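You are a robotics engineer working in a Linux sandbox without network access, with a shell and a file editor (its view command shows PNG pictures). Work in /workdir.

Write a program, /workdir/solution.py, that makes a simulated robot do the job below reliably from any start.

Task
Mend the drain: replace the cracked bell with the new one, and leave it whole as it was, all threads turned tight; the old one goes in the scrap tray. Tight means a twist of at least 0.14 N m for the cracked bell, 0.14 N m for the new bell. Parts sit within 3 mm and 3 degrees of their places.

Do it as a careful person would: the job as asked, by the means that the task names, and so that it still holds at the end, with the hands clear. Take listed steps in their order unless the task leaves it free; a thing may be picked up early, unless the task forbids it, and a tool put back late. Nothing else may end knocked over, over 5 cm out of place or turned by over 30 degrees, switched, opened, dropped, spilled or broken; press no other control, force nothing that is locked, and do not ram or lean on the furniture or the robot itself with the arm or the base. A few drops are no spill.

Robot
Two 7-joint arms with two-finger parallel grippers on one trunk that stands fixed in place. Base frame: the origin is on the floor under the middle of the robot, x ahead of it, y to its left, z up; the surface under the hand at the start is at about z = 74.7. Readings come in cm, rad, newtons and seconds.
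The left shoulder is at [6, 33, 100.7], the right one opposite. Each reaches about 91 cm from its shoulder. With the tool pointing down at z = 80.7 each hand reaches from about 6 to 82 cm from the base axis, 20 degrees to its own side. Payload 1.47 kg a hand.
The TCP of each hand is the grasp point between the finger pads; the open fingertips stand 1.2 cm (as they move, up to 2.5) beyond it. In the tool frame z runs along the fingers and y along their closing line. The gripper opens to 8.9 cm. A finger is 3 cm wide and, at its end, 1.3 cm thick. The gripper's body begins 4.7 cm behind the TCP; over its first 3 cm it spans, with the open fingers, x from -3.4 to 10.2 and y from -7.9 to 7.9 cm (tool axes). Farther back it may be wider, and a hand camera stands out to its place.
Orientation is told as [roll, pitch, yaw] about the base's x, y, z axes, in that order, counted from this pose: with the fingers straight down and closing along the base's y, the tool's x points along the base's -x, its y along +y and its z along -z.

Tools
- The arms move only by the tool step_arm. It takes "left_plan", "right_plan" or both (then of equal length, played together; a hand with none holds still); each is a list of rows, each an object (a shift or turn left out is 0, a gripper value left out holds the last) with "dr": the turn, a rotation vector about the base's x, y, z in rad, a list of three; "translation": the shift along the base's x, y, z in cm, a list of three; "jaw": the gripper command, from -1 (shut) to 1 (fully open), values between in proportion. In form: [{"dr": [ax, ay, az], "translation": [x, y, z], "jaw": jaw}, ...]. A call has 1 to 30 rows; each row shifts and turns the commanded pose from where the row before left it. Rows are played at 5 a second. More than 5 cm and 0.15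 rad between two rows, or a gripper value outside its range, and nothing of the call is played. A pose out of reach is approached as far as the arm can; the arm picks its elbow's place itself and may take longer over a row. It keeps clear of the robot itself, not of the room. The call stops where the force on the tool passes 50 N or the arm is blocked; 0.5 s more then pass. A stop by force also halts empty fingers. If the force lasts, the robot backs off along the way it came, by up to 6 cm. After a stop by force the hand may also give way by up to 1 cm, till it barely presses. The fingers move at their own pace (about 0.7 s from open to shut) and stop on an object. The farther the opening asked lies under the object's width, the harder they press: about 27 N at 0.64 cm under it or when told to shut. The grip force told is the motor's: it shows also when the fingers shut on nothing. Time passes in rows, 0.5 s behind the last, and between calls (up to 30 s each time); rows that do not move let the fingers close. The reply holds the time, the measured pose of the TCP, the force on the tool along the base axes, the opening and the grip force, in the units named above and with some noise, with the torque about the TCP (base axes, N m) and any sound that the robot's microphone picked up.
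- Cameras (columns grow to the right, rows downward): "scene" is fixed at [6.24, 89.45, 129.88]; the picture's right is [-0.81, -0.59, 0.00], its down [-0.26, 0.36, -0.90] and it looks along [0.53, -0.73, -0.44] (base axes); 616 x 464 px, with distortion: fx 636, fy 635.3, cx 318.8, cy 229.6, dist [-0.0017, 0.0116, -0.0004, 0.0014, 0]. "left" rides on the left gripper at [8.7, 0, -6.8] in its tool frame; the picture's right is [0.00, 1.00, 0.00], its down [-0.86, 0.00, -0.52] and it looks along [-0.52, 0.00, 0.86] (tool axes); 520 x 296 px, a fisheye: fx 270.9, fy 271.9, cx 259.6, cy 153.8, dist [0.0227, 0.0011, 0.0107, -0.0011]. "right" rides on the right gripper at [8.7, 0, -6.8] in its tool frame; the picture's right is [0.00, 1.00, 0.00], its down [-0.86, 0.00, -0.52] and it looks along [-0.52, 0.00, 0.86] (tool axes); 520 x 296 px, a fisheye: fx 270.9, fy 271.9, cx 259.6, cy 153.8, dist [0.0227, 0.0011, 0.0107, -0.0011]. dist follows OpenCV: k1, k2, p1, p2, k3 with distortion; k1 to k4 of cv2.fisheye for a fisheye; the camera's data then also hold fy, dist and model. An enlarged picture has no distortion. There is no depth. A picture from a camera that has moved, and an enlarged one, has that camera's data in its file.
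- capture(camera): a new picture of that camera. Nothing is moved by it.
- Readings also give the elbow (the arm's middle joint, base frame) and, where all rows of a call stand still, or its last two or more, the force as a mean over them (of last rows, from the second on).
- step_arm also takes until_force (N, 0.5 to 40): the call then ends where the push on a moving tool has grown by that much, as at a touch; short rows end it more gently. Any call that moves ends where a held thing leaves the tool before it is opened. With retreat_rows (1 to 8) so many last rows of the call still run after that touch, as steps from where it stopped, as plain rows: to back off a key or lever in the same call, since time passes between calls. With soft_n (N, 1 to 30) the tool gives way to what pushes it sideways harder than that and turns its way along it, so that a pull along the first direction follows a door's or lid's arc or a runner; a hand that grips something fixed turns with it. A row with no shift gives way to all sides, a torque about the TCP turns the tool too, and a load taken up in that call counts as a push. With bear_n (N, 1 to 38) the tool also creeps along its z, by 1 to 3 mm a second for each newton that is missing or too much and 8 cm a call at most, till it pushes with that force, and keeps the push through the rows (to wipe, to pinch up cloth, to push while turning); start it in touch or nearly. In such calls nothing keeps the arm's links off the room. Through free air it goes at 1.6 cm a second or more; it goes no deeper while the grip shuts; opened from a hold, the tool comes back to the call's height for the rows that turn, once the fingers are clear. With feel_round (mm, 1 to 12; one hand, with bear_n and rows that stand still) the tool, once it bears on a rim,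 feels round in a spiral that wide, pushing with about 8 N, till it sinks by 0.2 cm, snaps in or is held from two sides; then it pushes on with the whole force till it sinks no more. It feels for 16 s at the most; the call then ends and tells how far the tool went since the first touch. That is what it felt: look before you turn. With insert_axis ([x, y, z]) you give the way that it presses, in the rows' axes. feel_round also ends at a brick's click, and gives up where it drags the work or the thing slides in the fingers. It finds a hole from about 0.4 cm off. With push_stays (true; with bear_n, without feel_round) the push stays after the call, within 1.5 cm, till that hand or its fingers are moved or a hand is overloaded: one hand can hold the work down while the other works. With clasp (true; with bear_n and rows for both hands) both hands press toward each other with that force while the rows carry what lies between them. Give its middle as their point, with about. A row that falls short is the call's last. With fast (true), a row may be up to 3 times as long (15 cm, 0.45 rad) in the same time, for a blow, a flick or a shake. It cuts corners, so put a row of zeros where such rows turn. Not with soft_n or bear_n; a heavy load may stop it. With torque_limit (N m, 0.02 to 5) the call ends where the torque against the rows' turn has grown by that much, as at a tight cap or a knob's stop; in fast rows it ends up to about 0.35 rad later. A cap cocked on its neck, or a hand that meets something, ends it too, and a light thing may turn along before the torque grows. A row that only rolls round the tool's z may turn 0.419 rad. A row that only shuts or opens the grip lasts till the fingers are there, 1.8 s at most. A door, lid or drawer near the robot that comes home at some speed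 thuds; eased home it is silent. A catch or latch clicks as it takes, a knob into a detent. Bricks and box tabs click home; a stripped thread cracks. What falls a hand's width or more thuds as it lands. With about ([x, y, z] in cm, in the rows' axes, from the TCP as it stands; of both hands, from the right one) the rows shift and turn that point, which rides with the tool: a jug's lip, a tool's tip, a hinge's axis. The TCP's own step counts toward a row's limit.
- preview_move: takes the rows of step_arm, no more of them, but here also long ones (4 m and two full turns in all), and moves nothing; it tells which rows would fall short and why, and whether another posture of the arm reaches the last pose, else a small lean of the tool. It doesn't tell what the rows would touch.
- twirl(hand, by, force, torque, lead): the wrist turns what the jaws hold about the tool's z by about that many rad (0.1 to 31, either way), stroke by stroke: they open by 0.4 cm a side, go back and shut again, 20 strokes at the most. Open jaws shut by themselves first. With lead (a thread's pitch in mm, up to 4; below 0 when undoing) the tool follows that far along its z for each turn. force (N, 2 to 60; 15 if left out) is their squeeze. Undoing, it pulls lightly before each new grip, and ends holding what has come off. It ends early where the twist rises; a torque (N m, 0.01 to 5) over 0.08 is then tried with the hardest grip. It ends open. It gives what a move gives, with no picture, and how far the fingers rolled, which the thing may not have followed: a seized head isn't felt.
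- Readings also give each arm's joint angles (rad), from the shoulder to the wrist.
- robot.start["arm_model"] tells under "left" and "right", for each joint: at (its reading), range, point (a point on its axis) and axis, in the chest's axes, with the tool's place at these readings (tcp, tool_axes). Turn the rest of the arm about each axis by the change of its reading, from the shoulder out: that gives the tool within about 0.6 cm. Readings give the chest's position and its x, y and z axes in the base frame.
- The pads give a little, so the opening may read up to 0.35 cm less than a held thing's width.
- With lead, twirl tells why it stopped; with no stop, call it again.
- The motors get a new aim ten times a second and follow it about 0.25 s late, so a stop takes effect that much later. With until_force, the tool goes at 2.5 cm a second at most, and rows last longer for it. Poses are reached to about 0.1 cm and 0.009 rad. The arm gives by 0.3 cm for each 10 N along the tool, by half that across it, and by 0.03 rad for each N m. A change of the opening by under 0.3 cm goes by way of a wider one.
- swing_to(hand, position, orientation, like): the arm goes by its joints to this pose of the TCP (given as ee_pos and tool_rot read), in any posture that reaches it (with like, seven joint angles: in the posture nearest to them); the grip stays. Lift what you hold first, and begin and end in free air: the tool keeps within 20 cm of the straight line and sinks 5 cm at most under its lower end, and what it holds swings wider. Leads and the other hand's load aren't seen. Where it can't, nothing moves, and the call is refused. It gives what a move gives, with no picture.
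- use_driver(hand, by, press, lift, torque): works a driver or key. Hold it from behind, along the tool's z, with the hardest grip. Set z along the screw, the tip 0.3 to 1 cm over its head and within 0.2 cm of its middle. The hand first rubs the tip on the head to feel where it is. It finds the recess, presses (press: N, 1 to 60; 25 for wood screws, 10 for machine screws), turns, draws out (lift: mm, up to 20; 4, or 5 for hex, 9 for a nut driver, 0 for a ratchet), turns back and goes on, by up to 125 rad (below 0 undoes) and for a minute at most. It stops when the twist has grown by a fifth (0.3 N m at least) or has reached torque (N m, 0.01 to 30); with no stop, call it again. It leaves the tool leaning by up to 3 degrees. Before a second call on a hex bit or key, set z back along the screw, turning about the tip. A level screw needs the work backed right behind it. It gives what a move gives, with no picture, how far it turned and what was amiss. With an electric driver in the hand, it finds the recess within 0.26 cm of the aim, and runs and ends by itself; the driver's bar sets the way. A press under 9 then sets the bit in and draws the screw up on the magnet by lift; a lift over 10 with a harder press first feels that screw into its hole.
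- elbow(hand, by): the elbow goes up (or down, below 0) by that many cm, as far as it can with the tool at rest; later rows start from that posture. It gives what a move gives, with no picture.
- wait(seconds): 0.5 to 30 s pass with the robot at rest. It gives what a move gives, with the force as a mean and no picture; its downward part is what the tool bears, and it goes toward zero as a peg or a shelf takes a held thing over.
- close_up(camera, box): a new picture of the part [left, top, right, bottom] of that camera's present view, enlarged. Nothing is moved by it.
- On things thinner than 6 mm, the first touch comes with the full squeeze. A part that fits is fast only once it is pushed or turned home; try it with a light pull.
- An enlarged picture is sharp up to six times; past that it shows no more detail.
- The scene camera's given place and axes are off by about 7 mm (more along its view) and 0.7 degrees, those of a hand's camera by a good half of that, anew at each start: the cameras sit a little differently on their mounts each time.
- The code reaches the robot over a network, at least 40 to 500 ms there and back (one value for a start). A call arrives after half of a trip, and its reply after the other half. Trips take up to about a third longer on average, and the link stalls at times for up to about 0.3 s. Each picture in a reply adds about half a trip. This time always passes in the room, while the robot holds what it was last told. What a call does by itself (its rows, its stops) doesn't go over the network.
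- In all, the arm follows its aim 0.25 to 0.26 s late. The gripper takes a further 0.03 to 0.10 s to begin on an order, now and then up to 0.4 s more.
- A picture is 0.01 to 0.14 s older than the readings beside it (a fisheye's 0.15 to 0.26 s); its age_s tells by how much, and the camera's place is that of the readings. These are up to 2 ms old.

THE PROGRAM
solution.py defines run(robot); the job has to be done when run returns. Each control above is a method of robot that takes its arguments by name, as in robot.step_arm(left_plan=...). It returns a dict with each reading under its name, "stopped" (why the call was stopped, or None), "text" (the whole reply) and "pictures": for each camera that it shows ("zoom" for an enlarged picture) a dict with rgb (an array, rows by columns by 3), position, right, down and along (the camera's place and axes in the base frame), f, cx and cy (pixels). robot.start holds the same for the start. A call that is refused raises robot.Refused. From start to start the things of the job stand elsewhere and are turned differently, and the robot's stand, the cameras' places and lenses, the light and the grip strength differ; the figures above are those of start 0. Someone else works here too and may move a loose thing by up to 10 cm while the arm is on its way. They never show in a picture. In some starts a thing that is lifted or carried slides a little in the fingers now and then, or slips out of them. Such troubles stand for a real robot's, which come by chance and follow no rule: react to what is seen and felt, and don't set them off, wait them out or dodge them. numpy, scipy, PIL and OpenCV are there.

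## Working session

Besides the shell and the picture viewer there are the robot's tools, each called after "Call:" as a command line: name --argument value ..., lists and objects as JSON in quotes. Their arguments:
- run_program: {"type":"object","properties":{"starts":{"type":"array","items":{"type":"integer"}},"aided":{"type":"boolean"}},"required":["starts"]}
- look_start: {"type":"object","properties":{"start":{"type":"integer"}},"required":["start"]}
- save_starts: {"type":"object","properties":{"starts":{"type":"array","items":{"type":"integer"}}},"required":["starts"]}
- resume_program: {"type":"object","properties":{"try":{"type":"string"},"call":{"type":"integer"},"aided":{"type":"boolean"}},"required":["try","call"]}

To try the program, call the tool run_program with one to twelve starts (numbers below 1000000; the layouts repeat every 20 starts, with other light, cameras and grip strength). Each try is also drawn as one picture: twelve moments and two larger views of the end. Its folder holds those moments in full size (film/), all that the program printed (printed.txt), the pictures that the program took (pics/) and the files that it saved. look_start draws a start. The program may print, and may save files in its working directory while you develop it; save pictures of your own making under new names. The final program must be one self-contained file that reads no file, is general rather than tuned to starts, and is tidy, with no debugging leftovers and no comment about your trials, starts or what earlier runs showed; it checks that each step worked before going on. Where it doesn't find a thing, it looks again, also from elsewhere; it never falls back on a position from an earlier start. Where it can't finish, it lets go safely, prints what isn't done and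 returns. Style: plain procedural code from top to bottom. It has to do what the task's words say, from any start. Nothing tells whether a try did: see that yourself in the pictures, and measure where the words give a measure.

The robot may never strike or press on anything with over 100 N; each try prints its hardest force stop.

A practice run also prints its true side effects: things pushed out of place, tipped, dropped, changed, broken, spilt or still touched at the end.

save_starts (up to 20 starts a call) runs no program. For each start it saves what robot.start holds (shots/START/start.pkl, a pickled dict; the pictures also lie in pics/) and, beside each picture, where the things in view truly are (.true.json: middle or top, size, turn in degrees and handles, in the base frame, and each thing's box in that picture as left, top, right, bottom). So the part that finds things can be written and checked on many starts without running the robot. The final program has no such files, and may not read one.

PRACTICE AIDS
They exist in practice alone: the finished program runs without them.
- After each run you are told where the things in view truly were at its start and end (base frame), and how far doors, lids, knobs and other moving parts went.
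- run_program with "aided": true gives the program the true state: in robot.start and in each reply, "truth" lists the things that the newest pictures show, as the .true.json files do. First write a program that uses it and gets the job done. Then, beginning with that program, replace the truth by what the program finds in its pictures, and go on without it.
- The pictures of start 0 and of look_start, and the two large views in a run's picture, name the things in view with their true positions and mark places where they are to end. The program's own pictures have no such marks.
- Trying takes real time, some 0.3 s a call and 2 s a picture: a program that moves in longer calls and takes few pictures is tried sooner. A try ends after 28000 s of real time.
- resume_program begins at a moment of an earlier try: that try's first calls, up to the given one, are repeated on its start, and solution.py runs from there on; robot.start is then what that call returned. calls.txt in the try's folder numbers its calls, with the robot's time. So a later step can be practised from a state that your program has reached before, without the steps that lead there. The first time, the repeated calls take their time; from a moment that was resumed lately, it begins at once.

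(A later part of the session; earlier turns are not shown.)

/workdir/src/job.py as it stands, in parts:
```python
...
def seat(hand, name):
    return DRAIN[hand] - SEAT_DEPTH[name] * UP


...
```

View /tmp/seat.png

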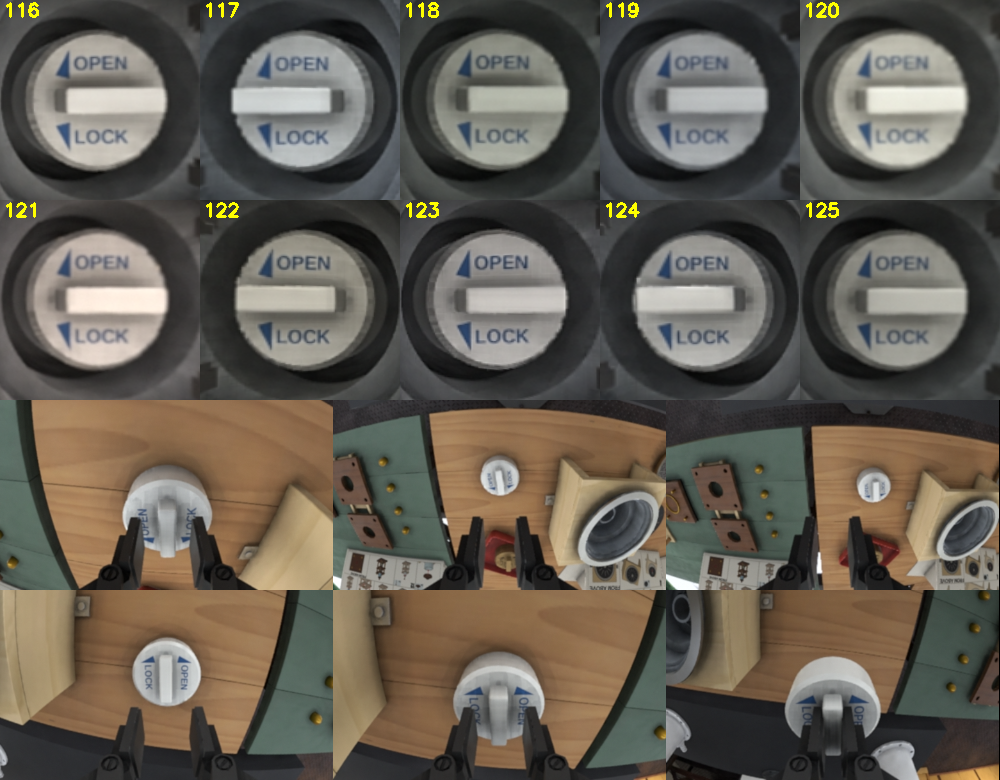

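```bash
cd /workdir/dev; python3 - <<'E'
import glob,cv2,numpy as np
a=sorted(glob.glob('/workdir/runs/037_start117/pics/*_left.png'))[1:][23:29]
b=sorted(glob.glob('/workdir/runs/037_start118/pics/*_right.png'))[1:][14:20]
def t(f):
    im=cv2.resize(cv2.imread(f),(416,237)); cv2.putText(im,f.split('start')[1].replace('/pics',''),(3,16),0,.5,(0,255,255),1); return im
fs=a+b
cv2.imwrite('/tmp/seat.png',np.vstack([np.hstack([t(f) for f in fs[i:i+3]]) for i in range(0,12,3)]))
E
```

```text
(no output)
```

View /tmp/seat.png

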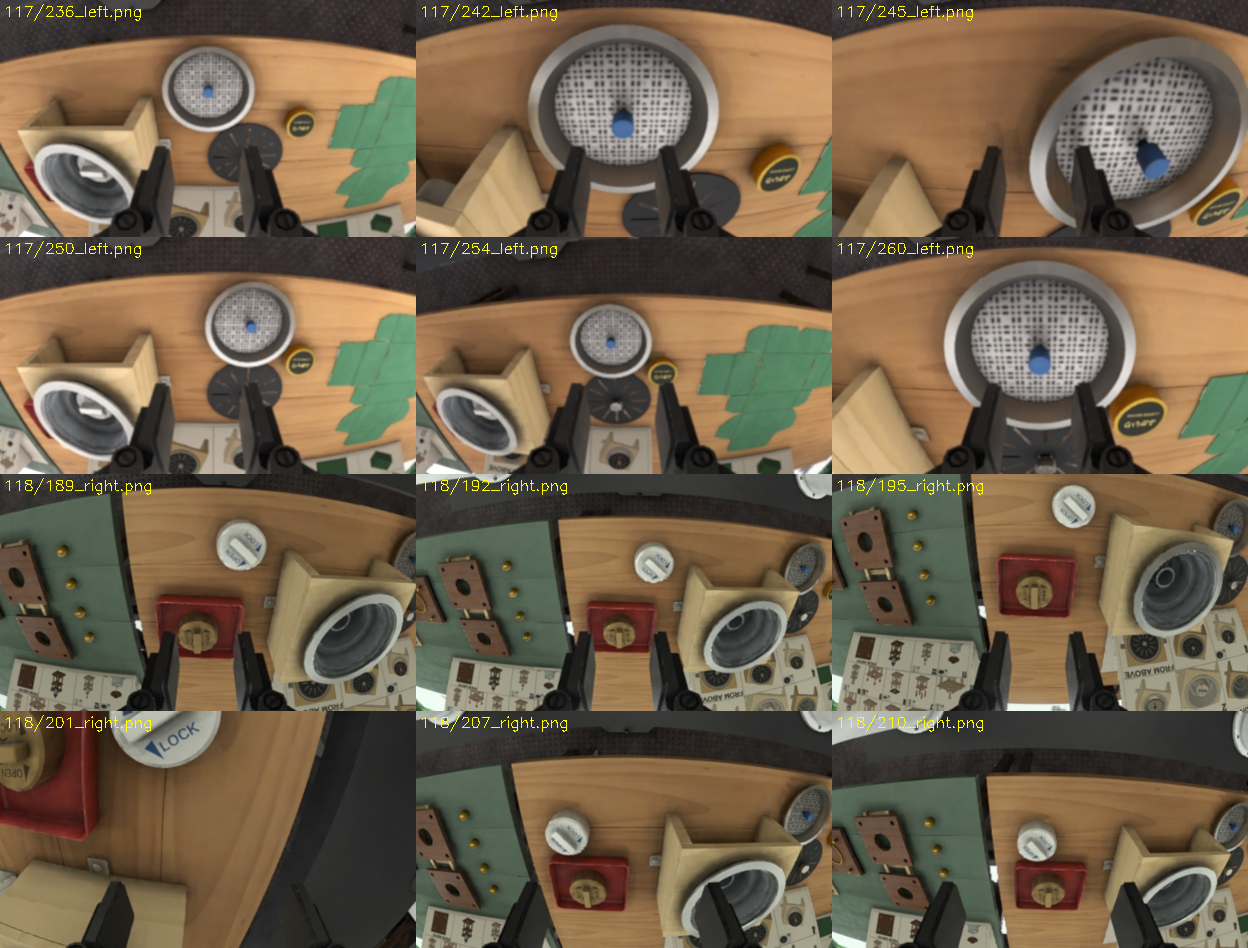

